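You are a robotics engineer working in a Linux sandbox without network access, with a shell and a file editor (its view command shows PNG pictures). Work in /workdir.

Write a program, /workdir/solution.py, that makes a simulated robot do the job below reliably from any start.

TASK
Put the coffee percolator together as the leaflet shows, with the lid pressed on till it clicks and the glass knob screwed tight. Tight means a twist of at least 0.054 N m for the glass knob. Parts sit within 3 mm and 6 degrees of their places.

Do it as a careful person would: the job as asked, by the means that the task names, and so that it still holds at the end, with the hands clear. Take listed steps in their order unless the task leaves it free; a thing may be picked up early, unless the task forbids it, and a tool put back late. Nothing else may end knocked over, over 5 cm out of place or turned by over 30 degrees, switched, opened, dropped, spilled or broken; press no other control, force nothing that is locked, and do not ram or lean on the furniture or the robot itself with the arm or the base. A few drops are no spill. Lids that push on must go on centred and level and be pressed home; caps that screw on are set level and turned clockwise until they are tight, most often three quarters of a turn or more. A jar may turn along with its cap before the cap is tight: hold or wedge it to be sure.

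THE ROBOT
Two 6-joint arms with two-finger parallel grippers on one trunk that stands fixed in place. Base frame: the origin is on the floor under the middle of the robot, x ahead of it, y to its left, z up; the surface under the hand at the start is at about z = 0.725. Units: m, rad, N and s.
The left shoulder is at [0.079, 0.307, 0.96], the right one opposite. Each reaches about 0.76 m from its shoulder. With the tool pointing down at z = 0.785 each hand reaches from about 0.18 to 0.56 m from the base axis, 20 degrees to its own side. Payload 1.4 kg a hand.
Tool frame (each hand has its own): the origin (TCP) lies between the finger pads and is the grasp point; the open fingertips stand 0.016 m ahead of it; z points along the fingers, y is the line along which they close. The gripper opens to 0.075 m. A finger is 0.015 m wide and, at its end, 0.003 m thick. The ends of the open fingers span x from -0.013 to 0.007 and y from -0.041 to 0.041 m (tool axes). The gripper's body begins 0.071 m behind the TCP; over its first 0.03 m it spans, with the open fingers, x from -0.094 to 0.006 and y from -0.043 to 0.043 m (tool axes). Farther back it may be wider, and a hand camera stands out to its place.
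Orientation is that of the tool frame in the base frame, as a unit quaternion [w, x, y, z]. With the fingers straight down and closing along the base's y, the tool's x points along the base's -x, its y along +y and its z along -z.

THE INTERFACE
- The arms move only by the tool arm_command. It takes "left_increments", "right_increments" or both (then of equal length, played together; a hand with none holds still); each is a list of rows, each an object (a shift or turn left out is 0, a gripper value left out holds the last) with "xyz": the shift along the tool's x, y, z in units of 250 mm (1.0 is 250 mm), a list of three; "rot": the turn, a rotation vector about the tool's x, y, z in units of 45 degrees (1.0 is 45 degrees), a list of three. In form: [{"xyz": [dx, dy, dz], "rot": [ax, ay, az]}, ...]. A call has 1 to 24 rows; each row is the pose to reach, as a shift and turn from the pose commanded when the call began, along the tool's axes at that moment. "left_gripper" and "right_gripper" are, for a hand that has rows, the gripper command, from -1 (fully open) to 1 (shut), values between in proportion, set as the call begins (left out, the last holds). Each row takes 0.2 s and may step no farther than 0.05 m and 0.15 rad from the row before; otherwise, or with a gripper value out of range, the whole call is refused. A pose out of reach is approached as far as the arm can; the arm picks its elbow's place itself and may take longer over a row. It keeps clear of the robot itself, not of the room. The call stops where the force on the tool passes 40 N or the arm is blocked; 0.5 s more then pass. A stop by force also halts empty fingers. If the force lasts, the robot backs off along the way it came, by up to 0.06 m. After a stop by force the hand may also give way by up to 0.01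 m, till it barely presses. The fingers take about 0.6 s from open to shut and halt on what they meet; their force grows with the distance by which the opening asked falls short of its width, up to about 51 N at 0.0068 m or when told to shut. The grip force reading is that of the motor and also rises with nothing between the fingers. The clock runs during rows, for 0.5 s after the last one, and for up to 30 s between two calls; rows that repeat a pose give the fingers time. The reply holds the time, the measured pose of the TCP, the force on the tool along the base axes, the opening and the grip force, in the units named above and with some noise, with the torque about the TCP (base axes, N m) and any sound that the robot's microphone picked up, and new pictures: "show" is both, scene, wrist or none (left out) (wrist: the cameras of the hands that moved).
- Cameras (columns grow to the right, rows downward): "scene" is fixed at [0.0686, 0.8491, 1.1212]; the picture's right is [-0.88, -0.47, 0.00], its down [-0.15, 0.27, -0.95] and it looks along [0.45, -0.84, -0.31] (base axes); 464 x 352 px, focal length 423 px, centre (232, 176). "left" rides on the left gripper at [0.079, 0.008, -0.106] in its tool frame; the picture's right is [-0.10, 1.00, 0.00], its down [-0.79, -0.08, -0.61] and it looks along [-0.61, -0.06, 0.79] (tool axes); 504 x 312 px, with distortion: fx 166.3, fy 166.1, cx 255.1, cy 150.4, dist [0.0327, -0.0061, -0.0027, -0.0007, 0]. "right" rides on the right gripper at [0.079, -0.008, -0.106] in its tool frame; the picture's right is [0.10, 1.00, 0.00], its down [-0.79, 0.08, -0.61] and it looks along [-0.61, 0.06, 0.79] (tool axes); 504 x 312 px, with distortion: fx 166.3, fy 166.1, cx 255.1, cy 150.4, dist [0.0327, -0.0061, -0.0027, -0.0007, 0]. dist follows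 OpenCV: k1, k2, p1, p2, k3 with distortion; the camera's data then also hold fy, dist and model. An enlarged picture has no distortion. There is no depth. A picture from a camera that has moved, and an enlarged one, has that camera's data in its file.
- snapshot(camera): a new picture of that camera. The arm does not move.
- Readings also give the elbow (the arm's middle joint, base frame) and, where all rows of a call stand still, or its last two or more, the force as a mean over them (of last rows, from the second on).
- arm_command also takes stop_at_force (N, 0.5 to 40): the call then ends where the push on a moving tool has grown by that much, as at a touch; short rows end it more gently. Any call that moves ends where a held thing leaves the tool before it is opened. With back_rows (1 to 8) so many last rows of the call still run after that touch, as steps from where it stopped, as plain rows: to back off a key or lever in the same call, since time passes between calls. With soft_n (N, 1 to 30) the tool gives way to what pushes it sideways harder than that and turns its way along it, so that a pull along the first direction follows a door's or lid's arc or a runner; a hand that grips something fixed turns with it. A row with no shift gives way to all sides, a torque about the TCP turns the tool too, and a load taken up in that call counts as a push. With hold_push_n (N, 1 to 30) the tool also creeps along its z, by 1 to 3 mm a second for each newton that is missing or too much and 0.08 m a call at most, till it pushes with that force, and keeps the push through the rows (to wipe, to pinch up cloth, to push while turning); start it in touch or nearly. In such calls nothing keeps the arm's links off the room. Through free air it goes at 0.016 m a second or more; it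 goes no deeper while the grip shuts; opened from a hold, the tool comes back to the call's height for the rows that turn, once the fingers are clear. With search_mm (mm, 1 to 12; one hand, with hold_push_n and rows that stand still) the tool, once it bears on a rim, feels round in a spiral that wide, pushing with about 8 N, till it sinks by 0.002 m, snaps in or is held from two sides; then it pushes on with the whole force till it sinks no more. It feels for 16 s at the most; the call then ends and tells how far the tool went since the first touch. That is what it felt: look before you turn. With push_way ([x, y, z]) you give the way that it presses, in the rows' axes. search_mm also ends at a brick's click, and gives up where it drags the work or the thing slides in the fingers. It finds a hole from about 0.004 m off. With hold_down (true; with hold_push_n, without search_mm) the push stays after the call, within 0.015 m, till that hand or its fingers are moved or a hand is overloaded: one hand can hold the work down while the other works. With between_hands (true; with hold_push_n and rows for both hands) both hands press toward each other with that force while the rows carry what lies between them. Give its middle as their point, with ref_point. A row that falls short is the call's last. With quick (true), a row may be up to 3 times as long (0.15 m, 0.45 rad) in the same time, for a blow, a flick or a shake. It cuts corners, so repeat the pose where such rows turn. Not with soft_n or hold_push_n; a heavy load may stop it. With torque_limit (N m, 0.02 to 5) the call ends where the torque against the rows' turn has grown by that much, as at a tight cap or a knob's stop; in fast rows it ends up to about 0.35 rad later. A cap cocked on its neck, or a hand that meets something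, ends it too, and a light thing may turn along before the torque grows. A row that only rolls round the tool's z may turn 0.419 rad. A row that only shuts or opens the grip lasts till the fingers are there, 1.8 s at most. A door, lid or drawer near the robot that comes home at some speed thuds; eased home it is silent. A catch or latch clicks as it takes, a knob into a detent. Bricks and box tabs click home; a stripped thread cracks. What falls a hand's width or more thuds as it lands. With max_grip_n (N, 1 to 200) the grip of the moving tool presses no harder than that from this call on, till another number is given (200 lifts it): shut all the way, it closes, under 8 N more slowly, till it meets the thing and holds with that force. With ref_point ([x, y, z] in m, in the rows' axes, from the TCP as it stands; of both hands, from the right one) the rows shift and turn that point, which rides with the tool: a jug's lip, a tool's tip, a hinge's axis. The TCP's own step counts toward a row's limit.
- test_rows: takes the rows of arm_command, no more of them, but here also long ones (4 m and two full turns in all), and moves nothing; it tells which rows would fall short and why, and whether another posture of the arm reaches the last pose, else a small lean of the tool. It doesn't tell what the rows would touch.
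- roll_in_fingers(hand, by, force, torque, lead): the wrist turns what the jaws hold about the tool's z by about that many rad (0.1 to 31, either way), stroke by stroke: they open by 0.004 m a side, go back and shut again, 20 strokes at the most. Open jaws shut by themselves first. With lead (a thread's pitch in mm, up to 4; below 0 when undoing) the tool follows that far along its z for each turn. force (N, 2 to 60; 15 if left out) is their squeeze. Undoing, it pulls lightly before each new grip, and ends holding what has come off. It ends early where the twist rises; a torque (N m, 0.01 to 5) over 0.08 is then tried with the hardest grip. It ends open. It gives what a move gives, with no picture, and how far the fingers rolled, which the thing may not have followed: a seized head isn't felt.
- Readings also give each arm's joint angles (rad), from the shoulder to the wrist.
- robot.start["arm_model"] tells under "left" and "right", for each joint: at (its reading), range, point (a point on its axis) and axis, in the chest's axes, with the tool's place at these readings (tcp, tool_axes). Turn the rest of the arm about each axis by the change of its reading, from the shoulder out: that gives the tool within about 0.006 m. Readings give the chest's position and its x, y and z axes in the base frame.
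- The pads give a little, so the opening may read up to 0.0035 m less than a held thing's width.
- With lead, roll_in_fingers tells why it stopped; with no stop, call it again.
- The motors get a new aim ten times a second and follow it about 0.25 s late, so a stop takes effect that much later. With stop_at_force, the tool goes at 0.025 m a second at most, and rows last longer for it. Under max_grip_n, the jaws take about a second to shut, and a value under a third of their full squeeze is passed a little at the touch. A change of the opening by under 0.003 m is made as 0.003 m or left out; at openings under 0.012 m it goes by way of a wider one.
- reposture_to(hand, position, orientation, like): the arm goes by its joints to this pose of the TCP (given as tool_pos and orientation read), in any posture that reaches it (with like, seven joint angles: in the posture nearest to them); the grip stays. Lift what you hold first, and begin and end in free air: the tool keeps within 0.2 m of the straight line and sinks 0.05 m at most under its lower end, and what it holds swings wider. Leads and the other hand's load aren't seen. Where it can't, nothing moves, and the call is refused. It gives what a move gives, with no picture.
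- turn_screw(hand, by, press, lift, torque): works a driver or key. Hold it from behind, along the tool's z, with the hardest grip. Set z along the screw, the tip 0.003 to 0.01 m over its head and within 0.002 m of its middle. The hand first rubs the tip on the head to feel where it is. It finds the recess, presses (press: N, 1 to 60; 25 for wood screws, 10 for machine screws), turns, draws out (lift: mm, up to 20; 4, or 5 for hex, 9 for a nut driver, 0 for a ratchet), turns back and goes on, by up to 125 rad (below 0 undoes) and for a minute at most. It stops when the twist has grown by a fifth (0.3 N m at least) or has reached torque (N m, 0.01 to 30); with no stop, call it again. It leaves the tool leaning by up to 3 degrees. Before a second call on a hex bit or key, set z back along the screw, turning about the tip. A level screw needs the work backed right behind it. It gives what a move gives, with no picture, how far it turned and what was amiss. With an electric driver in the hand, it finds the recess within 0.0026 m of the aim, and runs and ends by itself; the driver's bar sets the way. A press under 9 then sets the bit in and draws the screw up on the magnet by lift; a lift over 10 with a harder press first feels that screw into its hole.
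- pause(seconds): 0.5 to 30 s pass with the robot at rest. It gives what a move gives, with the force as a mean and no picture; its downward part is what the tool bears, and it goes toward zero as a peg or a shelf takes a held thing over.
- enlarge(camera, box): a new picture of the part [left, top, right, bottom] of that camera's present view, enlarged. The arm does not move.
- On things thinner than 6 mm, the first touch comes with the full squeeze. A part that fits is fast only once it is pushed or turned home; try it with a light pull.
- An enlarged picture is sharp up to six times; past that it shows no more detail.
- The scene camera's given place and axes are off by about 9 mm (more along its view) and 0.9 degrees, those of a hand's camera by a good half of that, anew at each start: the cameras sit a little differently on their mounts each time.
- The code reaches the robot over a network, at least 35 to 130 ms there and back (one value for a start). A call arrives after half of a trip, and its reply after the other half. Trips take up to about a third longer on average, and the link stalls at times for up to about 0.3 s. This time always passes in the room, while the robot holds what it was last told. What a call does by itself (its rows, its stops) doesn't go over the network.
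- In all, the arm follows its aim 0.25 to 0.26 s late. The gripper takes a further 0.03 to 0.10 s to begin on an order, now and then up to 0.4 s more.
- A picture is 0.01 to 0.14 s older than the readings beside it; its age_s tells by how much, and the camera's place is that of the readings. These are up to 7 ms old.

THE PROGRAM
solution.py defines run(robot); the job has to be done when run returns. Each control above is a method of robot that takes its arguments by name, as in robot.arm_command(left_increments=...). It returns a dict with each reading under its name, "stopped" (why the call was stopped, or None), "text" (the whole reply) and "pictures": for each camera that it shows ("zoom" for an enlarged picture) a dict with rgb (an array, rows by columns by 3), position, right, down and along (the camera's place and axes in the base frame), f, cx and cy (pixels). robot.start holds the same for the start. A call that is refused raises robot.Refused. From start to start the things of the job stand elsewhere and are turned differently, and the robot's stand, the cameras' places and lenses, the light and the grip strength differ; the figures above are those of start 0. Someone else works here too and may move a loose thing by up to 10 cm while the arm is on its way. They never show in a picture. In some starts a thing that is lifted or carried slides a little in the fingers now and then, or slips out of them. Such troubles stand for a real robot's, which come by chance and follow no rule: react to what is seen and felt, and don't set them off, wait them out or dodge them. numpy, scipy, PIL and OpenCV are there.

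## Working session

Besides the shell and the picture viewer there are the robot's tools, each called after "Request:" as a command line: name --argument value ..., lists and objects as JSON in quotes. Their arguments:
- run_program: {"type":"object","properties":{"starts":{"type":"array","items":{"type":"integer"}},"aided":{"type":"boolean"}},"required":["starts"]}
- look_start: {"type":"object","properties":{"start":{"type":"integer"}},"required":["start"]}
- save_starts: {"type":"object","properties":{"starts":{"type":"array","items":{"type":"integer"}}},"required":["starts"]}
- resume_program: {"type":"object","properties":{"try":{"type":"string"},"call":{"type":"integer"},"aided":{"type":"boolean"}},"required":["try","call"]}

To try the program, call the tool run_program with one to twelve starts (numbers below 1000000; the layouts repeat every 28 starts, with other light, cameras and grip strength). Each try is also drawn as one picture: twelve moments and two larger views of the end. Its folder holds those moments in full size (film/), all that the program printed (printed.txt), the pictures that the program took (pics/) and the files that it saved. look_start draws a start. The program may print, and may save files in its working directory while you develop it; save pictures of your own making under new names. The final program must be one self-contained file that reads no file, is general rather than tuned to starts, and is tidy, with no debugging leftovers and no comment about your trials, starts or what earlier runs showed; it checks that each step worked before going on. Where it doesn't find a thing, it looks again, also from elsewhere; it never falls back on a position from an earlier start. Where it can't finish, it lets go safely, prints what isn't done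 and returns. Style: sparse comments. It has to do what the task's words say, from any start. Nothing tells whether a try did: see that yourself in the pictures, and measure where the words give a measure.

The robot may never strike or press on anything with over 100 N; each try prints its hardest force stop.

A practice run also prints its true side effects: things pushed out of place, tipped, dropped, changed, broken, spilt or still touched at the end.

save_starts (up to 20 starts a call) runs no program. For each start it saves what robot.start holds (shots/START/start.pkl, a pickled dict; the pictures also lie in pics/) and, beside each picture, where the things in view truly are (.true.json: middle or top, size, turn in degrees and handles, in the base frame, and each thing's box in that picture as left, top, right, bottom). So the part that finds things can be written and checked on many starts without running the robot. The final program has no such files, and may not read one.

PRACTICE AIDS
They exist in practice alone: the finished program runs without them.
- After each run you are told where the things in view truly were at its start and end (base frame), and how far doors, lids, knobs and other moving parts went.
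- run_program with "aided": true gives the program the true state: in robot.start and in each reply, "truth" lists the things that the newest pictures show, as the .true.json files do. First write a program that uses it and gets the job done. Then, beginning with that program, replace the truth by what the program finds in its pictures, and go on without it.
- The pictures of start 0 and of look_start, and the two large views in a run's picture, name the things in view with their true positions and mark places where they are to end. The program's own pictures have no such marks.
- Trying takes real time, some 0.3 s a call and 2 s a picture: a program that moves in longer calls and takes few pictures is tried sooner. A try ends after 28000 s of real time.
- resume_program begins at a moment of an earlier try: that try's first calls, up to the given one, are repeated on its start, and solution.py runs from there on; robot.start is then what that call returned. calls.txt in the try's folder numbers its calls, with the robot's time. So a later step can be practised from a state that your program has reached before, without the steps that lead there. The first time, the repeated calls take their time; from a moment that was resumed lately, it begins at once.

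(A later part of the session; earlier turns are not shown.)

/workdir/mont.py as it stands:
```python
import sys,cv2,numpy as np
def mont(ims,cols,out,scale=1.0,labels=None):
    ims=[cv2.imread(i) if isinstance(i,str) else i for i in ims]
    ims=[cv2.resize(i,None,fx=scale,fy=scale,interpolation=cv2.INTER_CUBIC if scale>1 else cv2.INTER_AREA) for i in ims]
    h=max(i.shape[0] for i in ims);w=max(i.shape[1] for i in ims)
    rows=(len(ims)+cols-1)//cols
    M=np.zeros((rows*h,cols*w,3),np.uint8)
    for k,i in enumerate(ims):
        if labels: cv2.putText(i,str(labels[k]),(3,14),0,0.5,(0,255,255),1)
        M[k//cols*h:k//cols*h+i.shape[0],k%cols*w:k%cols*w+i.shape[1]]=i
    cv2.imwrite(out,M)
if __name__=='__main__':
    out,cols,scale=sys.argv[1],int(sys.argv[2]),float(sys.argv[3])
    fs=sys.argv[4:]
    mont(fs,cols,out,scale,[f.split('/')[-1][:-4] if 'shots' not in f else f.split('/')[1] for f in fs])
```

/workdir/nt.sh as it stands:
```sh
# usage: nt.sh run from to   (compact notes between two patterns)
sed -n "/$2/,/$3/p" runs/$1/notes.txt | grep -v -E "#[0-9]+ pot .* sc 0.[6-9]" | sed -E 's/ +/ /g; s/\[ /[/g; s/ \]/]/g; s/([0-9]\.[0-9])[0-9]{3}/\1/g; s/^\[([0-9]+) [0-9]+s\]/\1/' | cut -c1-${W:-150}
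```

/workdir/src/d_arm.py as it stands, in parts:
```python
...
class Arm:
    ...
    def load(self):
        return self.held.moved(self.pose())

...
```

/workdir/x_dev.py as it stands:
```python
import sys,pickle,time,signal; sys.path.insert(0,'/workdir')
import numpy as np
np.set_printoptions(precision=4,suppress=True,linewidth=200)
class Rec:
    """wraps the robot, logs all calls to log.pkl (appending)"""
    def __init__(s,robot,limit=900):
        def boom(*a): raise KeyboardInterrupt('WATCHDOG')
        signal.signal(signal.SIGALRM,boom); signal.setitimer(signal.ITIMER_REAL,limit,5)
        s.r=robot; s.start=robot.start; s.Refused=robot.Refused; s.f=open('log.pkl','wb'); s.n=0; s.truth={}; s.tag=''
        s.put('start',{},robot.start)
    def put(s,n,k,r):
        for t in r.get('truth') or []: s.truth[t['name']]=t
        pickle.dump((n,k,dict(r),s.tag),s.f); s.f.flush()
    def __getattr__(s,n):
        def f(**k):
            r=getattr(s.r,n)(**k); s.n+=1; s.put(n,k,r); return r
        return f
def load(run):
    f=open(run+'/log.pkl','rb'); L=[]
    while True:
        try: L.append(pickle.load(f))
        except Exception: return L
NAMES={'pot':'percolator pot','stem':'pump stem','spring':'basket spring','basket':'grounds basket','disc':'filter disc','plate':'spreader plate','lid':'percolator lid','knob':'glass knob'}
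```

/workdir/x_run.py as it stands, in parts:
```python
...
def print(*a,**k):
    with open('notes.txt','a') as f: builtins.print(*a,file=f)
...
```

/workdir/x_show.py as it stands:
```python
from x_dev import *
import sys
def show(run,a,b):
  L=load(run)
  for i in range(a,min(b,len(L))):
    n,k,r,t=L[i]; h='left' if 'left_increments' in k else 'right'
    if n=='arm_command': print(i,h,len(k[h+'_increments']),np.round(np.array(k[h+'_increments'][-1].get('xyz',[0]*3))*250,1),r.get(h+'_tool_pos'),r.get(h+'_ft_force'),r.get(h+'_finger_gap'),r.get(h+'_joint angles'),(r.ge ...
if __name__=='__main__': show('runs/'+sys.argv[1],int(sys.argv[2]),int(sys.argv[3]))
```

```bash
cd /workdir && cat src/c2_parts.py src/h_job.py src/i_run.py
```

```text
# ---------------------------------------------------------------- the parts
# A grip is its height on the part, the width there, and how far it lies behind the fingertips; the first is best.

ENDWISE = -1  # in place of a height: the part is gripped by its two ends
POT = Shape("pot", [(0, 0), (52.4, 0), (47.5, 132), (48.1, 132), (48.1, 135), (45.1, 135), (49.5, 5), (0, 5)],
            [(48.1, 135), (45.1, 135), (52.4, 0)], [(52.4, 2, 47.5, 130)])
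COVERED = Shape("pot", [(0, 0), (52.4, 0), (47.5, 132), (49.5, 134.3), (49.5, 136.3), (15.9, 148), (15.9, 161), (11.5, 161),
                        (11.5, 146), (0, 146)],
                [(49.5, 136.3), (15.9, 161), (11.5, 161), (15.9, 148), (52.4, 0)], [(52.4, 2, 47.5, 125), (15.9, 149, 15.9, 160)])
HANDLE = MM * np.array([(66, 121), (79, 118), (88, 104), (87, 85), (87, 67), (86, 50)])
SPOUT = MM * np.array([(-57, 45), (-64, 66), (-70, 88), (-77, 109), (-86, 126)])
STEM = Shape("pump stem", [(0, 0), (24, 0), (24, 1.5), (4.4, 11), (4.4, 58), (8.5, 58), (8.5, 60), (4.4, 60), (4.4, 139),
                           (3.3, 142), (0, 142)],
             [(24.1, 1), (8.5, 59.8), (2.3, 142)], [(4.45, 13, 4.45, 56), (4.45, 62, 4.45, 138)],
             [(126, 9, 10), (85, 9, 5), (110, 9, 3), (42, 9, 7), (1, 48, 7)])
SPRING = Shape("spring", [(5.6, 0), (7.1, 0), (7.1, 16), (5.6, 16)],
               [(7.1, 15), (5.6, 15), (7.1, 0.5)], [(7.1, 1, 7.1, 15)], [(12.5, 15, 4), (8, 15, 3), (8, 15, 1.5), (ENDWISE, 16.5, 3)],
               blur=0.3, texture=4, underside=[(7.1, 1), (5.6, 1), (7.1, 15.5)])
BASKET = Shape("basket", [(5, 0), (31, 0), (33.9, 2.7), (34.9, 38), (35.9, 38), (35.9, 40), (33.2, 40), (32, 3), (7.5, 3),
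                          (7.5, 34), (6.6, 37), (5, 37)],
               [(35.9, 40), (33.2, 40), (33.9, 2.7), (6.6, 37), (5, 37)], [(33.9, 4, 34.9, 37)], [(27, 15, 8)])
DISC = Shape("filter disc", [(9.4, 0), (28.4, 0), (28.4, 2.4), (12.3, 2.4), (12.3, 11), (9.4, 11)],
             [(28.4, 1.9), (12.3, 2.4), (12.3, 11), (9.4, 11)], [(12.3, 3, 12.3, 10)], [(8.5, 25, 2), (9.5, 25, 2)])
PLATE = Shape("spreader plate", [(5.2, 0), (31, 0), (31, 5), (37.4, 5), (37.4, 6.9), (8.9, 6.9), (8.9, 18), (6.5, 18), (5.2, 16.4)],
              [(37.4, 6.9), (8.9, 18), (5.2, 16.4), (8.9, 6.9)], [(8.9, 8, 8.9, 17)], [(14, 18, 3), (15, 18, 3)])
LID = Shape("lid", [(11.5, 18), (42, 6), (42, 0), (44.5, 0), (44.5, 6.3), (49.5, 6.3), (49.5, 8.3), (15.9, 20), (15.9, 33), (11.5, 33)],
            [(49.5, 8.3), (15.9, 33), (11.5, 33), (15.9, 20)], [(15.9, 21, 15.9, 32)], [(28, 32, 4), (29, 32, 4)])
KNOB = Shape("glass knob", [(0, 0), (10, 0), (10, 7), (15.4, 7), (15.3, 20), (11.5, 28), (5, 31), (0, 31)],
             [(10.1, 7), (15.2, 7), (11.4, 27.8)],
             [(10.4, 1, 10.4, 6.5), (15.2, 8, 15.1, 20), (15.1, 20, 11.4, 27.8), (11.4, 27.8, 4.8, 31)],
             [(16, 31, 6), (15, 31, 5), (ENDWISE, 31, 5)], blur=0.5, clear=True,
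             underside=[(10.2, 0.3), (15.2, 7), (11.4, 27.8), (4.8, 31)])
PARTS = (STEM, SPRING, BASKET, DISC, PLATE, LID, KNOB)
THREADED = (SPRING, BASKET, DISC, PLATE)
SEEN = 0.42  # the least score of a fit that counts as the part
TORQUE = 0.1  # N m, well over the 0.054 that counts as tight

# The height of each part's foot over the pot's foot once it is in place.
SEAT = {STEM: 4 * MM, SPRING: 65 * MM, BASKET: 81 * MM, DISC: 84 * MM, PLATE: 115 * MM, LID: 128 * MM, KNOB: 154 * MM}
# The same, where the part waits to be measured before it goes in.
STAGE = {STEM: 143 * MM, SPRING: 160 * MM, BASKET: 170 * MM, DISC: 170 * MM, PLATE: 172 * MM, LID: 165 * MM, KNOB: 180 * MM}
STEM_TIP = SEAT[STEM] + STEM.height
# The tilts (degrees) at which a part can come to rest.
RESTS = {STEM: (0, 98), SPRING: (0, 90), KNOB: (0, 52, 90, 116, 156, 180)}
# How many degrees off a part may be when it is put down.
SLACK = {SPRING: 15, KNOB: 10}


# ---------------------------------------------------------------- assembly

class Job(Hands):
    def __init__(self, robot):
        super().__init__(robot)
        self.over_pot = False  # whether the part in work may have been left in the pot
        self.turned = 0.0
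        self.stops = 0  # strokes in a row that the torque has ended
        self.tight = False

    def register(self, arm, also=(), shift=4 * MM, whole=False):
        """A picture of the pot or of its mouth, which also tells exactly where this hand is beside the pot."""
        pot = self.world.pot
        rim = pot.at(POT.height) + 0.05 * level(np.arange(12) * np.pi / 6)
        view = arm.zoom(np.vstack([pot.hull() if whole else rim - 0.02 * UP, rim, pot.top, *also]), shift + 3 * MM)
        covers = self.world.around(POT) + ([self.left.load()] if self.left.held else [])
        seen = locate([pot], [view], Doubt(shift, 1 + 100 * shift if whole else 0.04, 0.4 * shift), covers)
        note('pot', arm.hand, view, seen, pot)
        if seen.score < 0.38:
            raise Trouble("the pot is not where it was seen")
        if arm is self.left:
            self.world.move_pot((seen.top - pot.top) * [1, 1, 0])
        R = swing(seen.axis, UP)
        arm.correct(Pose(self.world.pot.top - R @ seen.top, R))
        view.place()
        return view

    def both_views(self, also=(), afresh=False):
        """One picture from the working hand and one from the side."""
        if afresh:
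            self.register(self.left, shift=0.02, whole=True)
            goal, _ = self.world.viewpoint(self.right, self.world.pot.at(0.15), 0.31, 64, POT, ahead=(14, 20), turned=0.15)
            if norm(self.right.pose().p - goal.p) > 0.05:
                self.travel(self.right, goal)
                self.right.grip(OPEN)
            self.register(self.right, shift=0.02, whole=True)
        return [self.register(arm, also) for arm in self.arms]

    def find_stem(self, views):
        guess = self.world.bodies[STEM]
        covers = self.world.around(STEM) + ([self.left.load()] if self.left.held else [])
        stem = follow_up(guess, views, Doubt(0.8 * MM, 0.5, MM), Doubt(4 * MM, 3, MM), covers)
        note('stem', '', views, stem, guess)
        if stem.score > 0.35:
            self.world.bodies[STEM] = stem

    def measure(self, afresh=False):
        views = self.both_views([self.left.load().hull()], afresh)
        self.check_hold(self.left, views)
        if self.left.held.shape is SPRING or (self.left.held.shape in THREADED and self.height() > 0.162):
            self.find_stem(views)

    def height(self):
        return (self.left.load().p - self.world.pot.p)[2]

    def miss(self):
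        """How far the held part's foot is to the side of the pot's middle, or of the stem's tip that it has yet to pass."""
        over_tip = self.left.held.shape in THREADED and self.height() > STEM_TIP - 8 * MM
        return (self.left.load().p - (self.world.bodies[STEM].top if over_tip else self.world.pot.p)) * [1, 1, 0]

    def stage(self, shape):
        """Hold the part over the pot and measure it from two sides."""
        arm = self.left
        if not self.world.in_pot(arm.load().middle):
            arm.move_on()
        pose = self.best_pose(arm, arm.held, [self.world.seat(shape, STAGE[shape] - SEAT[shape])], arm.gap(), back=0)
        self.travel(arm, pose)
        self.over_pot = True
        self.measure(afresh=True)

    def centre(self, height, tolerance):
        arm = self.left
        foot = Body(arm.held.shape, arm.load().p - self.miss() + (height - self.height()) * UP)
        arm.settle(bring(arm.pose(), arm.load(), foot), tolerance, 8 * MM, arm.held.p)

    def aim(self, height, tolerance=0.7 * MM):
        """Centre the held part, upright and with its foot at this height, until the pictures agree."""
        arm = self.left
        for k in range(7):
            self.centre(height, 0.8 * tolerance)
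            if arm.held.shape is STEM:
                self.register(arm, whole=True)
            else:
                self.measure()
            note('aim', self.miss()[:2] * 1000, (self.height() - height) * 1000, arm.load().tilt)
            if norm(self.miss()) < tolerance + 0.1 * MM * k and abs(self.height() - height) < 2 * MM and arm.load().tilt < 2:
                return
        if norm(self.miss()) > 2.5 * MM:
            raise Trouble(f"the {arm.held.shape.name} could not be centred")

    def lower(self, height, step):
        """Go down step by step. Where the part meets something, ease off and return False."""
        arm = self.left
        start, drop = arm.pose(), self.height() - height
        for depth in np.linspace(0, drop, int(abs(drop) / step) + 2)[1:]:
            arm.move(shifted(start, -depth * UP), 3 * MM)
            lag = arm.pose().p - start.p + depth * UP
            if norm(lag) > 4.5 * MM:
                note('blocked', self.height() * 1000, lag * 1000, arm.reading('ft_force'))
                arm.move(shifted(arm.pose(), (abs(lag[2]) + MM) * UP), 3 * MM)
                return False
        return True

    def enter(self, over, inside, limit):
        """Aim at one height and go down to another, until the part is seen to have got below the limit."""
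        arm = self.left
        for _ in range(4):
            self.aim(over)
            self.lower(inside, 6 * MM)
            self.measure()
            note('entered', self.height() * 1000, self.miss()[:2] * 1000, arm.load().tilt)
            if self.height() < limit and norm(self.miss()) < 4.5 * MM and arm.load().tilt < (8 if arm.held.shape is SPRING else 4):
                return
            self.raise_load(arm)
            self.measure(afresh=True)
        raise Trouble(f"the {arm.held.shape.name} does not go in")

    def depth(self):
        """The lowest that the held part's foot can go while the opened fingers stay clear."""
        arm, shape = self.left, self.left.held.shape
        heights = SEAT[shape] + np.arange(0, 0.07, MM)
        middles, radii = hand_balls(arm.gap() + 0.009)
        points = carried(arm.pose(), middles) + (heights - self.height())[:, None, None] * UP
        walls = [self.world.pot] + [self.world.bodies[s] for s in self.world.fitted if s is BASKET]
        return heights[np.argmax(np.min([gap_to(body, points, radii) for body in walls], 0) > 2 * MM)]

    def stand_stem(self):
        """Hold the stem's base just over the well in the pot's floor, into which it settles when let go."""
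        self.centre(STAGE[STEM], 2 * MM)
        for height, tolerance in ((0.08, 2 * MM), (0.02, 2 * MM), (SEAT[STEM] + 5 * MM, 0.5 * MM)):
            if not self.lower(height, 8 * MM):
                return
            self.aim(height, tolerance)

    def thread(self):
        """Pass the held part over the stem's tip and down to its seat."""
        shape = self.left.held.shape
        self.enter(STEM_TIP + (7 if shape is SPRING else 5) * MM, STEM_TIP - 13 * MM, STEM_TIP - 8 * MM)
        depth = max(self.depth(), SEAT[shape] + 2.5 * MM)
        if self.lower(depth, 8 * MM):
            self.centre(depth, 0.6 * MM)

    def press_lid(self):
        arm = self.left
        self.enter(0.141, 0.133, 0.1362)
        arm.press(2)
        for force in (16, 21, 27):
            sound = str(arm.press(force, 14, self.bearing()).get("heard"))
            clicked = "snap" in sound or "click" in sound
            if clicked:
                break
        arm.press(2, 20, self.bearing())
        if not clicked:
            self.check_hold(arm)
            if self.height() > SEAT[LID] + 2 * MM:
                raise Trouble("the lid does not click")

    def bearing(self):
        """The way to push on the pot: the soft arm gives way outward, so the push leans inward."""
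        return unit(-UP - 0.42 * level(heading("left", self.world.pot.p)))

    def look_in_pot(self, shape):
        """The part as it lies at or over its seat, or None."""
        self.travel(self.left, self.world.viewpoint(self.left, self.world.pot.at(0.12), 0.21, 25, POT)[0])
        self.world.bodies.pop(shape, None)
        views = self.both_views([self.world.seat(shape).hull()], afresh=True)
        guesses = [self.world.seat(shape, over) for over in np.arange(0, STAGE[shape] - SEAT[shape], 8 * MM)[:1 if shape is STEM else 9]]
        body = locate(guesses, views, Doubt({STEM: 3, SPRING: 0.6}.get(shape, 1.5) * MM, 3, 3 * MM), self.world.around(shape))
        note('seated', '', views, body, guesses[0])
        if body.score < SEEN + 0.1:
            return None
        self.world.bodies[shape] = body
        if shape in THREADED:
            self.find_stem(views)
        return body

    def is_seated(self, body):
        aside, over, tilt = {STEM: (2.5, 3, 1.2), SPRING: (5, 15, 15)}.get(body.shape, (3, 3.5, 6))
        off = (body.middle - self.world.seat(body.shape).middle) / MM
        return norm(off[:2]) < aside and abs(off[2]) < over and body.tilt < tilt

    def install(self, shape, attempt):
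        """Fit one part; where it ends askew in the pot, take it up and fit it again."""
        if shape in self.world.fitted:
            return
        body = self.look_in_pot(shape) if self.over_pot or (attempt in (2, 4) and shape is not KNOB) else None
        for _ in range(4):
            self.over_pot = False
            if body and self.is_seated(body):
                return self.record(shape)
            if body:
                self.pick(self.left, body, 0, 20)
            else:
                self.fetch(shape, 1 + attempt)
            self.stage(shape)
            if shape is KNOB:
                self.enter(0.167, 0.159, 0.1618)
                return self.record(shape)
            if shape is LID:
                self.press_lid()
                self.record(shape)
                self.left.held = None
                return self.withdraw(self.left, self.left.pose())
            self.stand_stem() if shape is STEM else self.thread()
            note('foot', (self.left.load().p - self.world.pot.p) * 1000)
            self.release(self.left)
            body = self.look_in_pot(shape)
            if not body:
                raise Trouble(f"the {shape.name} is not to be seen in the pot")
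        raise Trouble(f"the {shape.name} is not in its place")

    def record(self, shape):
        world = self.world
        world.fitted.append(shape)
        self.over_pot = False
        if shape is LID:
            world.bodies = {s: body for s, body in world.bodies.items() if s not in world.fitted}
            world.bodies[POT] = Body(COVERED, world.pot.p)
        elif shape is not STEM:
            world.bodies[shape] = world.seat(shape)

    def stroke_start(self):
        """The pose in which the handiest clockwise stroke on the knob begins."""
        knob = self.world.seat(KNOB, 2 * MM)
        poses = poses_for(holding(KNOB, 0, 20), knob, 6)
        cost = self.world.rate(self.left, poses, 0.045, knob, back=0)
        start = np.argmin(np.sum([np.roll(cost, k) for k in range(11)], 0))
        return Pose(poses.p[start], poses.R[start])

    def twist(self, degrees, step, **options):
        """Turn the gripped knob clockwise. Returns whether the torque stopped it."""
        arm, start = self.left, self.left.pose()
        path = [arm.calibration.joints(compose(about(self.world.pot.p, -np.radians(a) * UP), start))
                for a in np.linspace(0, degrees, int(degrees / step) + 1)[1:]]
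        stopped = arm.command(arm.rows(path + path[-1:]), **options)["stopped"]
        self.turned -= np.degrees(rotvec(arm.pose().R @ start.R.T)[2])
        note('twist', self.turned, stopped and stopped[:40], arm.gap(), arm.reading('ft_force'), arm.reading('moment'))
        if stopped and "torque" not in stopped:
            raise Trouble("the hand was stopped on the knob")
        return bool(stopped)

    def stroke(self):
        """Grip the knob, bear down on it to hold the pot, and turn. Returns whether it is tight."""
        arm = self.left
        arm.grip(0.046)
        arm.move(self.stroke_start())
        self.register(arm)
        arm.settle(self.stroke_start(), 0.8 * MM)
        arm.grip(0, 30)
        if abs(arm.gap() - 0.03) > 3 * MM:
            if arm.gap() < 0.02:
                self.world.fitted.remove(KNOB)
            raise Trouble("the grip on the knob missed")
        arm.move(shifted(arm.pose(), 5 * MM * self.bearing()))
        if not self.twist(60, 6, torque_limit=TORQUE):
            self.stops = 0
            return False
        # A stop by torque springs back a little, so the last turn is a plain one, in which the pot slips.
        self.twist(10, 2)
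        self.rig.call("pause", seconds=1.5)
        note('proof', arm.reading('moment'))
        self.stops += 1
        return arm.reading("moment")[2] > 0.8 * TORQUE or self.stops > 1

    def screw_knob(self, attempt):
        arm = self.left
        self.install(KNOB, attempt)
        note('=====', 'screw')
        if arm.held:
            arm.held = None
            arm.press(3)
            self.twist(30, 6)
        else:
            self.travel(arm, shifted(self.stroke_start(), 0.04 * UP))
            self.register(arm, shift=0.02, whole=True)
        self.tight = any(self.stroke() for _ in range(20))
        if not self.tight:
            raise Trouble("the knob does not get tight")

    def persist(self, step, *arguments):
        """Try a step until it works, taking stock after each failure."""
        for attempt in range(9):
            try:
                if attempt:
                    self.empty_hands()
                    self.look_around()
                return step(*arguments, attempt)
            except Exception as trouble:
                note('TROUBLE', trouble)
                last = trouble
        raise last

    def assemble(self):
        self.calibrate()
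        for shape in PARTS[:-1]:
            note('=====', shape.name)
            self.persist(self.install, shape)
            note('fitted', shape)
        note('=====', 'knob')
        self.persist(self.screw_knob)

    def stand_back(self):
        """Set down what is still held, or else just let it go, and bring both hands clear."""
        with suppress(Exception):
            self.empty_hands()
        for arm in self.arms:
            with suppress(Exception):
                if arm.held:
                    arm.touch_down()
                    self.release(arm)
                self.park(arm)
            with suppress(Exception):
                arm.grip(OPEN)

    def undone(self):
        steps = [f"fitting the {shape.name}" for shape in PARTS if shape not in self.world.fitted]
        return steps + ["screwing the knob tight"] * (not self.tight)


def run(robot):
    job = Job(robot)
    try:
        job.assemble()
    except Exception as trouble:
        print(f"Stopped: {trouble}. Not done: {', '.join(job.undone())}.")
    else:
        print("The percolator is put together: the lid is pressed home and the knob is tight.")
    job.stand_back()
```

```bash
cd /workdir && python3 mont.py /tmp/m.png 3 0.8 runs/032_start123/ov/{037a_sight,038a_sight,051a_sight,052a_sight,061a_sight,062a_sight}.jpg && python3 x_show.py 032_start123 240 256 | cut -c1-220
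```

```text
240 right 12 [ 118.1  -92.7 -249.9] [0.2985, -0.3508, 0.9767] [0.0, 0.1, 0.2] 0.075 [-0.227, -0.03, 0.0, 1.855, 1.22, 1.529, -0.061]  
241 left 24 [  67.8 -434.2  187.4] [0.3692, -0.0803, 0.8071] [0.6, 0.5, 0.6] 0.075 [0.829, 0.586, 0.0, 2.033, -0.325, 1.381, -0.061]  
242 left 2 [13.8  0.4 11. ] [0.3684, -0.0808, 0.789] [0.6, -0.5, 0.4] 0.075 [0.833, 0.637, 0.0, 2.035, -0.372, 1.382, -0.068]  
243 left 6 [0 0 0] [0.3684, -0.0806, 0.7887] [0.2, -0.3, 1.2] 0.0286 [0.833, 0.639, 0.0, 2.035, -0.372, 1.382, -0.068]  
245 left 8 [ 26.5 -11.3  32.5] [0.3594, -0.094, 0.7491] [-0.4, 1.1, 1.4] 0.0286 [0.862, 0.771, 0.0, 1.979, -0.415, 1.37, -0.096]  
246 left 20 [0 0 0] [0.3647, -0.1033, 0.7401] [-1.4, 0.3, 4.7] 0.0286 [0.864, 0.826, 0.0, 1.97, -0.513, 1.365, -0.093]  
247 left 2 [ -2.4  -1.3 -21.6] [0.3509, -0.0822, 0.7464] [0.3, -0.8, -1.4] 0.0286 [0.859, 0.749, 0.0, 2.004, -0.367, 1.365, -0.096]  
248 left 1 [-13.9   1.1   0.2] [0.3566, -0.0886, 0.7546] [-0.2, -1.1, -1.3] 0.0286 [0.859, 0.742, 0.0, 1.997, -0.387, 1.367, -0.094]  
249 left 1 [-1.2 -0.1  0.2] [0.3582, -0.0904, 0.7567] [1.1, -1.9, -0.2] 0.0286 [0.859, 0.74, 0.0, 2.0, -0.407, 1.367, -0.094]  
251 left 4 [ 5.   1.6 15.2] [0.3624, -0.0972, 0.7426] [-0.7, 0.4, 1.4] 0.0286 [0.867, 0.799, 0.0, 1.969, -0.445, 1.395, -0.065]  
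252 left 6 [0 0 0] [0.3623, -0.0973, 0.7428] [0.3, 0.5, 0.5] 0.0 [0.867, 0.799, 0.0, 1.969, -0.443, 1.393, -0.065]  
253 left 6 [0 0 0] [0.362, -0.0973, 0.7427] [0.3, 0.0, -0.9] 0.01 [0.869, 0.799, 0.0, 1.969, -0.443, 1.398, -0.059]  
254 left 6 [-19.7  -2.4 -34.6] [0.3569, -0.0865, 0.7804] [0.0, -0.6, -2.4] 0.01 [0.862, 0.656, 0.0, 2.032, -0.367, 1.395, -0.073]  
255 right 6 [0 0 0] [0.2984, -0.351, 0.9769] [1.1, -1.4, 0.1] 0.075 [-0.227, -0.03, 0.0, 1.855, 1.22, 1.531, -0.061]  
```

View /tmp/m.png

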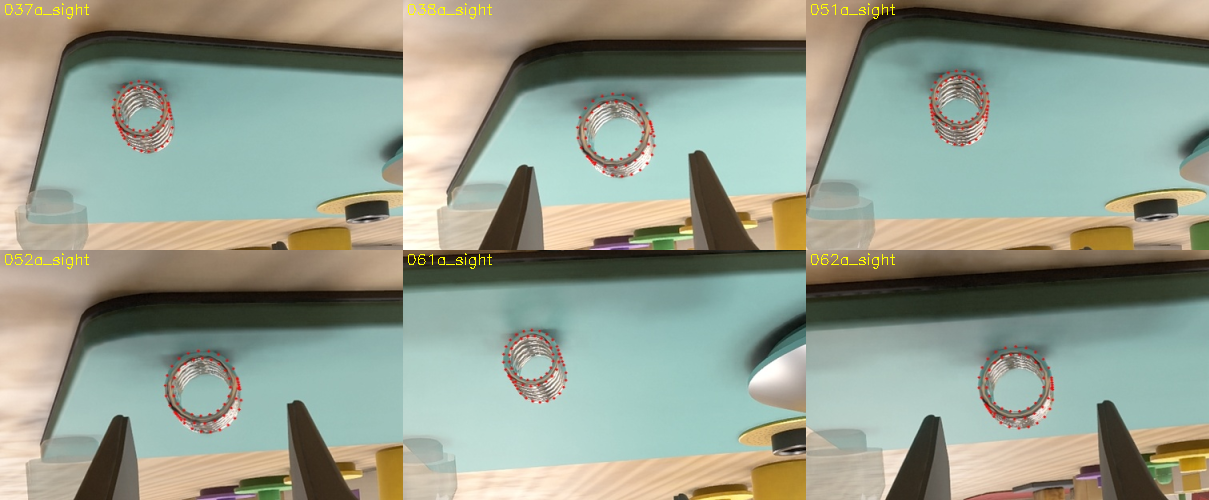

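```bash
cd /workdir && cat > x_q1.py <<'EOF'
from x_run import *
L=load('runs/'+sys.argv[1]); last=None
for i,(n,k,r,tag) in enumerate(L):
    for t in r.get('truth') or []:
        if t['name']==NAMES['spring']:
            c=(tuple(t['centre']),t['tilt'],t['yaw'])
            if c!=last: builtins.print(i,n,c,t.get('foot_top_z'))
            last=c
EOF
timeout 200 python3 x_q1.py 032_start123; cat src/d_arm.py
```

```text
0 start ((0.637, -0.049, 0.732), 90, -179.0) [0.722, 0.743]
225 arm_command ((0.637, -0.05, 0.733), 90, 178.0) [0.722, 0.743]
226 arm_command ((0.627, -0.049, 0.771), 90, 178.0) [0.761, 0.782]
228 arm_command ((0.378, -0.123, 0.779), 89, -147.0) [0.77, 0.789]
230 arm_command ((0.373, -0.123, 0.749), 89, -147.0) [0.74, 0.759]
231 arm_command ((0.373, -0.124, 0.741), 89, -146.0) [0.731, 0.751]
232 arm_command ((0.371, -0.124, 0.74), 90, -151.0) [0.73, 0.751]
252 arm_command ((0.376, -0.127, 0.74), 90, -154.0) [0.73, 0.751]
458 arm_command ((0.411, -0.133, 0.74), 90, -164.0) [0.73, 0.751]
571 arm_command ((0.412, -0.135, 0.74), 90, -158.0) [0.73, 0.751]
663 arm_command ((0.417, -0.138, 0.74), 90, -167.0) [0.73, 0.751]
772 arm_command ((0.419, -0.143, 0.74), 90, -164.0) [0.73, 0.751]
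880 arm_command ((0.431, -0.173, 0.74), 90, 139.0) [0.73, 0.751]
1024 arm_command ((0.432, -0.174, 0.741), 90, 142.0) [0.73, 0.751]
1025 arm_command ((0.425, -0.182, 0.778), 90, 142.0) [0.767, 0.789]
1027 arm_command ((0.382, -0.114, 0.772), 175, 169.0) [0.763, 0.781]
1029 arm_command ((0.383, -0.125, 0.745), 174, 170.0) [0.736, 0.754]
1030 arm_command ((0.384, -0.126, 0.742), 175, 170.0) [0.733, 0.75]
1031 arm_command ((0.383, -0.126, 0.741), 180, 170.0) [0.733, 0.749]
1052 arm_command ((0.383, -0.126, 0.742), 178, 171.0) [0.734, 0.751]
1053 arm_command ((0.38, -0.122, 0.778), 179, 171.0) [0.77, 0.786]
1055 arm_command ((0.516, 0.113, 0.898), 178, -159.0) [0.89, 0.907]
1057 arm_command ((0.516, 0.112, 0.898), 179, -159.0) [0.89, 0.907]
1058 arm_command ((0.516, 0.112, 0.899), 179, -159.0) [0.89, 0.907]
1062 arm_command ((0.517, 0.11, 0.887), 179, -159.0) [0.879, 0.895]
1063 arm_command ((0.516, 0.109, 0.885), 179, -159.0) [0.877, 0.893]
1066 arm_command ((0.516, 0.109, 0.88), 179, -159.0) [0.872, 0.888]
1067 arm_command ((0.517, 0.109, 0.874), 179, -159.0) [0.866, 0.883]
1068 arm_command ((0.516, 0.109, 0.87), 179, -159.0) [0.862, 0.878]
1069 arm_command ((0.515, 0.109, 0.863), 179, -159.0) [0.855, 0.871]
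1072 arm_command ((0.516, 0.108, 0.856), 179, -159.0) [0.848, 0.865]
1073 arm_command ((0.515, 0.109, 0.85), 179, -159.0) [0.842, 0.858]
1074 arm_command ((0.515, 0.109, 0.843), 179, -159.0) [0.835, 0.851]
1075 arm_command ((0.514, 0.109, 0.835), 179, -159.0) [0.827, 0.843]
1076 arm_command ((0.515, 0.109, 0.829), 179, -159.0) [0.82, 0.837]
1077 arm_command ((0.515, 0.108, 0.822), 179, -159.0) [0.813, 0.83]
1078 arm_command ((0.514, 0.109, 0.813), 179, -159.0) [0.805, 0.821]
1079 arm_command ((0.515, 0.108, 0.807), 179, -159.0) [0.798, 0.815]
1080 arm_command ((0.515, 0.108, 0.801), 179, -159.0) [0.792, 0.809]
1081 arm_command ((0.515, 0.108, 0.799), 179, -159.0) [0.791, 0.807]
1082 arm_command ((0.515, 0.109, 0.798), 180, -159.0) [0.79, 0.806]
1126 arm_command ((0.515, 0.108, 0.798), 180, -159.0) [0.79, 0.806]
1127 arm_command ((0.515, 0.109, 0.798), 180, -159.0) [0.79, 0.806]
1131 arm_command ((0.515, 0.108, 0.798), 180, -159.0) [0.79, 0.806]
1132 arm_command ((0.515, 0.109, 0.798), 180, -159.0) [0.79, 0.806]
1134 arm_command ((0.515, 0.108, 0.798), 180, -159.0) [0.79, 0.806]
1135 arm_command ((0.515, 0.109, 0.798), 180, -159.0) [0.79, 0.806]


# ---------------------------------------------------------------- motion

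OPEN = 0.075


class Arm:
    """One arm, moved in true poses."""

    def __init__(self, rig, hand):
        self.rig, self.hand = rig, hand
        self.lens = rig.reply["pictures"][hand]
        self.bias = STILL  # from the readings to the tool's pose as the latest picture gives it
        self.calibration = Calibration(hand, compose(invert(self.read()), camera_pose(self.lens)))
        self.held = None  # a body in the tool frame
        self.taken = None  # the same where it was picked up

    @property
    def other(self):
        return next(arm for arm in self.rig.arms.values() if arm is not self)

    def reading(self, name):
        return self.rig.reply[f"{self.hand}_{name}"]

    def read(self):
        w, x, y, z = self.reading("orientation")
        return compose(Pose(np.array(self.reading("tool_pos"), float), Rotation.from_quat([x, y, z, w]).as_matrix()), self.bias)

    def pose(self):
        return self.calibration.true(self.read())

    def gap(self):
        return self.reading("finger_gap")

    def load(self):
        return self.held.moved(self.pose())

    def rows(self, path):
        """Rows that lead from the present reading through these joint angles."""
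        here = invert(self.read())
        steps = [compose(here, forward(self.hand, q)) for q in path]
        return [{"xyz": (s.p / 0.25).tolist(), "rot": (rotvec(s.R) / (np.pi / 4)).tolist()} for s in steps]

    def command(self, rows, **options):
        return self.rig.call("arm_command", **{f"{self.hand}_increments": rows}, **options)

    def follow(self, path):
        for k in range(0, len(path), 24):
            stopped = self.command(self.rows(path[k:k + 24]))["stopped"]
            if stopped:
                raise Trouble(stopped)
        short = compose(invert(self.read()), forward(self.hand, path[-1]))
        if norm(short.p) > 0.03 or norm(rotvec(short.R)) > 0.2:
            raise Trouble("the hand fell short")

    def joint_path(self, a, b, step=0.03):
        poses = [forward(self.hand, q) for q in np.linspace(a, b, 5)]
        rate = max(max(norm(v.p - u.p) / step, norm(rotvec(u.R.T @ v.R)) / 0.11) for u, v in zip(poses, poses[1:]))
        return list(np.linspace(a, b, int(4 * rate) + 2)[1:])

    def move(self, goal, step=0.015):
        """Go in a straight line."""
        p, R = self.pose()
        spin = rotvec(R.T @ goal.R)
        n = int(max(norm(goal.p - p) / step, norm(spin) / 0.1)) + 1
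        poses = [Pose(p + (goal.p - p) * k / n, R @ turn(spin * k / n)) for k in range(1, n + 1)]
        self.follow([self.calibration.joints(pose) for pose in poses])

    def settle(self, goal, tolerance=0.5 * MM, step=0.015, point=np.zeros(3)):
        """Bring this point of the tool to its goal. The joints stick and slip, so small errors are taken by halves."""
        for k in range(6):
            here = self.pose()
            miss, spin = carried(goal, point[None])[0] - carried(here, point[None])[0], rotvec(here.R.T @ goal.R)
            if norm(miss * [1, 1, 0.5]) < tolerance and norm(spin) < 0.02:
                return
            if k > 1 and norm(miss) > 6 * MM:
                self.move(shifted(here, -2 * miss))
                raise Trouble("the hand is held up")
            share = 1 if norm(miss) > 2.5 * MM else 0.55
            self.move(Pose(here.p + share * (goal.p - here.p), here.R @ turn(share * spin)), step)

    def press(self, force, rows=5, way=-UP):
        reply = self.command([{}] * rows, hold_push_n=force, push_way=(way @ self.pose().R).tolist())
        note('press', force, reply['stopped'], self.pose().p, self.reading('ft_force'), reply.get('heard'))
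        return reply

    def touch_down(self):
        """Sink gently until something bears the hand."""
        for rows in (20, 12, 12):
            before = self.pose().p[2]
            self.press(2, rows)
            if before - self.pose().p[2] < 0.55 * MM * rows:
                return

    def grip(self, gap, force=200):
        command = float(np.clip(1 - 2 * gap / OPEN, -1, 1))
        self.command([{}] * 6, **{f"{self.hand}_gripper": command}, max_grip_n=force)

    def view(self, picture):
        view = View(picture, self.calibration, self.gap())
        view.other_hand = self.other.pose(), self.other.gap()
        self.bias = STILL
        self.bias = compose(invert(self.read()), view.read)
        return view

    def snapshot(self):
        return self.view(self.rig.call("snapshot", camera=self.hand)["pictures"][self.hand])

    def zoom(self, points, room=0.0):
        """An enlarged picture that holds these points, with some room around them."""
        wide = View(self.lens, self.calibration, self.gap())
        wide.read = self.read()
        wide.place()
        points = np.atleast_2d(points)
        uv, pad = wide.project(points), room / abs(wide.pixel(points.mean(0)))
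        low, high = np.clip(uv.min(0) - pad, 0, wide.size), np.clip(uv.max(0) + pad, 0, wide.size)
        half = wide.size / 2 * np.clip(((high - low) / wide.size).max(), 1 / 6, 1)
        middle = np.clip((low + high) / 2, half, wide.size - half)
        box = [int(round(v)) for v in (*(middle - half), *(middle + half))]
        return self.view(self.rig.call("enlarge", camera=self.hand, box=box)["pictures"]["zoom"])

    def correct(self, motion):
        """Take up what was learnt about where the hand truly is."""
        self.calibration.local = compose(motion, self.calibration.local)

    def move_on(self):
        """Drop the corrections that held only at the last place of work."""
        self.calibration.local = STILL


class Rig:
    """The robot with its latest readings."""

    def __init__(self, robot):
        self.robot, self.reply = robot, robot.start
        self.arms = {hand: Arm(self, hand) for hand in HANDS}

    def call(self, name, **arguments):
        try:
            reply = getattr(self.robot, name)(**arguments)
        except self.robot.Refused as refusal:
            raise Trouble(str(refusal)) from refusal
        if "left_tool_pos" in reply:
            self.reply = reply
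        return reply

    def move_both(self, goals):
        for _ in range(4):
            paths = {arm: arm.joint_path(inverse(arm.hand, arm.read()), arm.calibration.joints(goal)) for arm, goal in goals.items()}
            n = max(len(path) for path in paths.values()) + 1
            rows = {f"{arm.hand}_increments": arm.rows((path + path[-1:] * n)[:min(n, 24)]) for arm, path in paths.items()}
            if self.call("arm_command", **rows)["stopped"]:
                raise Trouble("an arm was stopped on its way")
            if n <= 24:
                return


# Where the hands look from: reach, bearing away from the middle (degrees), height, pitch, roll.
SURVEY = [(0.22, 0, 0.95, -8, 0), (0.24, -30, 0.94, 10, 55), (0.36, -20, 0.94, -3, 0), (0.46, -8, 0.95, 16, -35),
          (0.40, 2, 1.00, 12, 0), (0.45, 12, 0.94, 12, 35), (0.35, 16, 0.94, -3, 0), (0.27, 18, 0.95, 20, -55)]
PARK = (0.24, 12, 0.98, 5, 0)


def survey_pose(hand, reach, bearing, height, pitch, roll):
    side = 1 if hand == "left" else -1
    way = np.radians(bearing) * side
    return Pose(SHOULDER[hand] * [1, 1, 0] + reach * level(way) + height * UP, tool_axes(way, pitch, roll * side))
```

```bash
cd /workdir && W=150 ./nt.sh 032_start95 "===== spring" "===== basket" | grep -v -E "offset|stock|press"; grep -h -A7 -E "plan .* -(3|4|5)[05] .*1\.\]" runs/0{27,29,30,32}_*/notes.txt | grep -E "plan|sight.*spring|felt|gripped" | sed -E 's/ +/ /g' | cut -c1-120 | head -90
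```

```text
155 ===== spring
159 #30 examine right spring sc 0.77 d [1.4 2.8 -2.5] da 90.0 tilt 90.0 [0.44 0.77]
162 #31 examine right spring sc 0.77 d [2. 4.4 -4.1] da 90.1 tilt 90.1 [0.38 0.77]
162 TROUBLE no grip on the spring
238 #33 examine right spring sc 0.78 d [3.3 -5. -2.8] da 90.0 tilt 90.0 [0.44 0.78]
241 #34 examine right spring sc 0.78 d [3.3 -5. -2.8] da 90.0 tilt 90.0 [0.4 0.76]
241 plan right 3 -180 (array([0.391, 0.036, 0.732]), array([-0.87, -0.5 , 0.]))
244 #35 sight right spring sc 0.73 d [9. 12.3 -9.9] da 2.0 tilt 90.8
246 felt -2.169
249 #36 sight right spring sc 0.72 d [-1.5 0.7 0.5] da 0.8 tilt 90.8
252 gripped 15.2 [0.7 0.6 0.3]
254 #37 held right spring sc 0.73 d [-0.2 0. 0.2] da 0.0 tilt 90.8
257 #38 held right spring sc 0.59 d [0.1 -0.1 -0.1] da 0.0 tilt 90.0
260 put down [0.3 -0.0 0.7]
266 #39 examine left spring sc 0.59 d [-3.7 -1.6 -3.4] da 178.5 tilt 89.8 [0.14 0.59]
269 #40 examine left spring sc 0.62 d [2.3 -8.3 -3.6] da 177.8 tilt 89.7 [0.55 0.62]
269 plan right 0 -55 (array([0.368, -0.128, 0.733]), array([0., 0., 1.]))
274 #41 sight right spring sc 0.69 d [-3.9 4.1 0.4] da 1.3 tilt 90.1
276 felt -2.5
279 #42 sight right spring sc 0.78 d [-1.2 -0.7 2.5] da 1.1 tilt 89.8
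283 gripped 13.6 [-0.0 0.6 0.4]
285 #43 held right spring sc 0.87 d [0.9 3.1 -2.6] da 30.6 tilt 120.3
285 TROUBLE there is no free pose for the spring
288 #44 held right spring sc 0.84 d [1.5 3.4 -1.8] da 1.6 tilt 118.8
290 #45 held right spring sc 0.84 d [1.7 -0.4 -2.1] da 1.9 tilt 92.2
293 put down [-0.5 0.377 -5.622]
382 #51 seated spring sc 0.08 d [0.1 -1.1 0.2] da 0.9 tilt 0.9
386 #52 examine right spring sc 0.59 d [1.4 0. -4.] da 90.3 tilt 90.3 [0.17 0.59]
389 #53 examine right spring sc 0.78 d [2.4 -0.7 -3.5] da 90.2 tilt 90.2 [0.32 0.78]
389 plan left 0 -55 (array([0.384, 0.096, 0.725]), array([0., 0., 1.]))
393 #54 sight left spring sc 0.73 d [-2.1 -3.9 -6.1] da 2.6 tilt 88.7
395 felt -5.6
398 #55 sight left spring sc 0.78 d [3.2 0.9 2.1] da 1.2 tilt 87.7
400 gripped 13.6 [-0.3 -0.4 0.7]
402 #56 held left spring sc 0.87 d [0.4 0.3 0.7] da 0.1 tilt 87.6
404 #57 held left spring sc 0.82 d [0.3 0.4 -0.9] da 4.0 tilt 11.4
406 put down [0.2 1.5 3.0]
411 #58 examine left spring sc 0.52 d [-3.3 1.4 0.3] da 4.0 tilt 4.0 [0.52 0.35]
414 #59 examine left spring sc 0.76 d [-4.4 -10.3 1.] da 2.1 tilt 2.1 [0.76 0.69]
414 plan left 0 20 None
417 #60 sight left spring sc 0.82 d [-2.8 4.6 0.5] da 2.3 tilt 2.3
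420 felt -7.2
422 #61 sight left spring sc 0.88 d [2. -0.1 4.3] da 2.0 tilt 2.0
424 gripped 13.9 [0.2 -0.4 0.6]
426 #62 held left spring sc 0.92 d [-1.3 0.3 1.3] da 1.2 tilt 1.2
433 #67 held left spring sc 0.77 d [3.7 -0.1 -2.] da 2.9 tilt 4.7
433 #68 stem stem sc 0.70 d [0.1 -0. 0.3] da 0.2 tilt 0.4
437 #71 held left spring sc 0.72 d [0.1 -0. -0.3] da 0.0 tilt 0.5
437 #72 stem stem sc 0.67 d [0.1 0. -0.3] da 0.2 tilt 0.5
437 aim [-1.0 -1.4] -0.7 0.4
445 #75 held left spring sc 0.79 d [0.6 -0.1 -0.4] da 0.0 tilt 0.2
445 #76 stem stem sc 0.70 d [0. 0.1 -0.1] da 0.1 tilt 0.6
445 aim [0.1 0.0] -1.7 0.1
451 #79 held left spring sc 0.77 d [0.2 0. -0.2] da 0.0 tilt 0.2
451 #80 stem stem sc 0.62 d [-0. -0. -0.2] da 0.3 tilt 0.6
451 entered 133.7 [0.0 1.1] 0.1
462 foot [-0.0 0.3 67.0]
469 #85 seated spring sc 0.81 d [-0.3 0.8 -2.] da 2.1 tilt 2.1
469 #86 stem stem sc 0.63 d [-1.1 -0.6 -0.] da 0.1 tilt 0.6
 TRUTH spring [-1. 2.] [65. 81.] tilt 0 yaw -142.0 pot [0.515, 0.112, 0.792] 113.0 0
469 ===== basket
[441 1072s] plan left 0 -50 (array([0.352, 0.224, 0.733]), array([0., 0., 1.]))
[448 1092s] gripped 30.2 [-0.0828 -1.1916 0.5446]
[329 811s] plan left 0 -45 (array([0.352, 0.16 , 0.725]), array([0., 0., 1.]))
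[334 824s] #132 sight left spring sc 0.68 d [ 4.9 -6.2 -5.4] da 1.8 tilt 87.7
[336 832s] felt -0.9001
[339 836s] #133 sight left spring sc 0.60 d [ 0.5 2.2 -2.4] da 2.2 tilt 87.6
[384 922s] plan left 0 -50 (array([ 0.384, -0.112, 0.733]), array([0., 0., 1.]))
[388 931s] #142 sight left spring sc 0.76 d [-7.5 4.1 -1.2] da 1.7 tilt 88.8
[390 939s] felt -2.2106
[393 943s] #143 sight left spring sc 0.72 d [ 2.9 -0.7 -1.2] da 2.4 tilt 87.0
[450 1045s] plan left 0 -55 (array([ 0.432, -0.112, 0.733]), array([0., 0., 1.]))
[455 1058s] #153 sight left spring sc 0.72 d [ 9.5 -7.8 -8.2] da 3.3 tilt 89.8
[457 1064s] felt -1.0962
[459 1067s] #154 sight left spring sc 0.79 d [ 1.1 -0.6 -0.3] da 1.5 tilt 89.5
[462 1072s] gripped 13.9 [-1.0112 0.5277 -0.2677]
[162 449s] plan left 0 -55 (array([ 0.384, -0.016, 0.725]), array([0., 0., 1.]))
[166 457s] #36 sight left spring sc 0.78 d [ 4.7 5.4 -5. ] da 1.8 tilt 90.1
[168 462s] felt -4.4319
[171 465s] #37 sight left spring sc 0.84 d [-0.8 -0.3 2.9] da 0.5 tilt 90.1
[175 470s] gripped 13.7 [ 0.5712 -0.9752 -0.1734]
[164 536s] plan left 0 -45 (array([0.384, 0.032, 0.725]), array([0., 0., 1.]))
[168 549s] #35 sight left spring sc 0.79 d [ 0.1 -4.2 -6.2] da 0.9 tilt 89.9
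[170 558s] felt -4.8499
[173 562s] #36 sight left spring sc 0.85 d [ 2.1 -0.7 2.7] da 0.5 tilt 89.5
[177 568s] gripped 13.4 [-0.3571 -0.6225 0.663 ]
[218 672s] plan left 0 -55 (array([0.4 , 0.08 , 0.725]), array([0., 0., 1.]))
[221 680s] #41 sight left spring sc 0.83 d [ 0.1 1.5 -2.7] da 3.2 tilt 89.8
[224 689s] felt -4.8478
[227 693s] #42 sight left spring sc 0.58 d [1.4 1.8 2.6] da 0.5 tilt 89.3
[231 699s] gripped 13.6 [-0.1784 0.025 -0.9998]
[522 1341s] plan right 0 -45 (array([ 0.352, -0.08 , 0.725]), array([0., 0., 1.]))
[525 1346s] #104 sight right spring sc 0.53 d [ 0.9 5.2 -3. ] da 2.9 tilt 88.6
[527 1352s] felt 7.3114
[529 1354s] #105 sight right spring sc 0.60 d [-0.4 -3.1 -4.5] da 3.3 tilt 88.1
[534 1358s] gripped 13.5 [1.2077 0.55 0.5696]
[239 1096s] plan left 0 -40 (array([0.384, 0.032, 0.725]), array([0., 0., 1.]))
[244 1124s] #37 sight left spring sc 0.83 d [ -3.7 -15.1 -4.2] da 3.7 tilt 88.2
[246 1139s] felt -3.6373
[250 1147s] #38 sight left spring sc 0.87 d [2.1 1.2 1.4] da 2.5 tilt 88.9
[252 1153s] gripped 0.0 [-0.1111 -0.4321 0.0549]
[348 1309s] plan left 0 -40 (array([0.384, 0.032, 0.725]), array([0., 0., 1.]))
[353 1323s] #47 sight left spring sc 0.80 d [ 4.6 -21.1 -7.6] da 6.2 tilt 88.7
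[442 1478s] plan left 0 -40 (array([0.384, 0.032, 0.725]), array([0., 0., 1.]))
[448 1493s] #51 sight left spring sc 0.82 d [ -8.1 -11.7 -4.4] da 8.5 tilt 88.5
[450 1501s] felt -3.5662
[454 1506s] #52 sight left spring sc 0.89 d [ 2.3 -1.5 1.6] da 1.5 tilt 89.3
[458 1511s] gripped 0.0 [-0.092 -0.1855 -0.0768]
[555 1682s] plan left 0 -40 (array([0.384, 0.032, 0.725]), array([0., 0., 1.]))
[560 1695s] #61 sight left spring sc 0.84 d [-11.1 -15.8 -3.6] da 0.6 tilt 89.8
[562 1704s] felt -4.3272
[566 1708s] #62 sight left spring sc 0.90 d [ 3.1 -0.9 1.5] da 0.5 tilt 90.3
[571 1715s] gripped 0.0 [-1.1869 0.4164 -0.2532]
[650 1852s] plan left 0 -40 (array([0.384, 0.032, 0.725]), array([0., 0., 1.]))
[655 1872s] #66 sight left spring sc 0.81 d [-5.6 -4.3 -3.8] da 1.9 tilt 89.5
[657 1881s] felt -4.3651
[660 1884s] #67 sight left spring sc 0.88 d [ 3.2 -1.3 1.8] da 0.7 tilt 90.2
[663 1888s] gripped 0.0 [ 0.7944 -0.9181 -0.666 ]
[757 2047s] plan left 0 -40 (array([0.384, 0.032, 0.725]), array([0., 0., 1.]))
[762 2063s] #71 sight left spring sc 0.85 d [ -8.5 -11.2 -3.6] da 1.0 tilt 89.9
[764 2076s] felt -4.9118
[767 2080s] #72 sight left spring sc 0.90 d [ 3.2 -2. 2. ] da 0.4 tilt 90.3
[772 2087s] gripped 0.0 [ 0.067 -0.7644 0.0867]
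[862 2233s] plan left 0 -40 (array([0.384, 0.032, 0.725]), array([0., 0., 1.]))
[867 2248s] #76 sight left spring sc 0.84 d [-6.7 -7.4 -4.1] da 1.1 tilt 89.8
[869 2262s] felt -4.6154
[873 2270s] #77 sight left spring sc 0.90 d [3.8 0.8 1.6] da 0.5 tilt 90.2
[880 2285s] gripped 0.0 [-0.5802 -0.434 0.0008]
[1010 2544s] plan right 0 -45 (array([ 0.384, -0.128, 0.733]), array([0., 0., 1.]))
[1017 2557s] #93 sight right spring sc 0.72 d [-1.1 -0.8 0.3] da 2.3 tilt 89.7
[1019 2567s] felt 1.9822
[1021 2569s] #94 sight right spring sc 0.79 d [ 2.5 -4. -1.1] da 1.4 tilt 90.0
[1024 2575s] gripped 13.6 [0.5392 0.1649 0.8839]
[190 870s] plan left 0 -30 (array([0.384, 0.208, 0.725]), array([0., 0., 1.]))
[197 914s] #26 sight left spring sc 0.72 d [ 3.5 8.8 -3.7] da 1.8 tilt 1.8
[199 936s] felt 3.4362
[202 942s] #27 sight left spring sc 0.74 d [-0.1 -0.4 -1.3] da 2.0 tilt 2.0
[208 956s] gripped 14.6 [ 0.7306 -1.3951 1.7304]
[76 541s] plan right 1 -55 (array([0.4 , 0.112, 0.725]), array([0., 0., 1.]))
[84 592s] gripped 7.5 [ 0.082 0.0884 -0.3053]
[269 1227s] plan right 0 -55 (array([ 0.368, -0.128, 0.733]), array([0., 0., 1.]))
[274 1242s] #41 sight right spring sc 0.69 d [-3.9 4.1 0.4] da 1.3 tilt 90.1
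[276 1248s] felt -2.5475
[279 1251s] #42 sight right spring sc 0.78 d [-1.2 -0.7 2.5] da 1.1 tilt 89.8
[283 1257s] gripped 13.6 [-0.0563 0.6 0.4166]
[389 1441s] plan left 0 -55 (array([0.384, 0.096, 0.725]), array([0., 0., 1.]))
[393 1456s] #54 sight left spring sc 0.73 d [-2.1 -3.9 -6.1] da 2.6 tilt 88.7
[395 1463s] felt -5.6201
[398 1468s] #55 sight left spring sc 0.78 d [3.2 0.9 2.1] da 1.2 tilt 87.7
[400 1473s] gripped 13.6 [-0.3417 -0.4366 0.7147]
```

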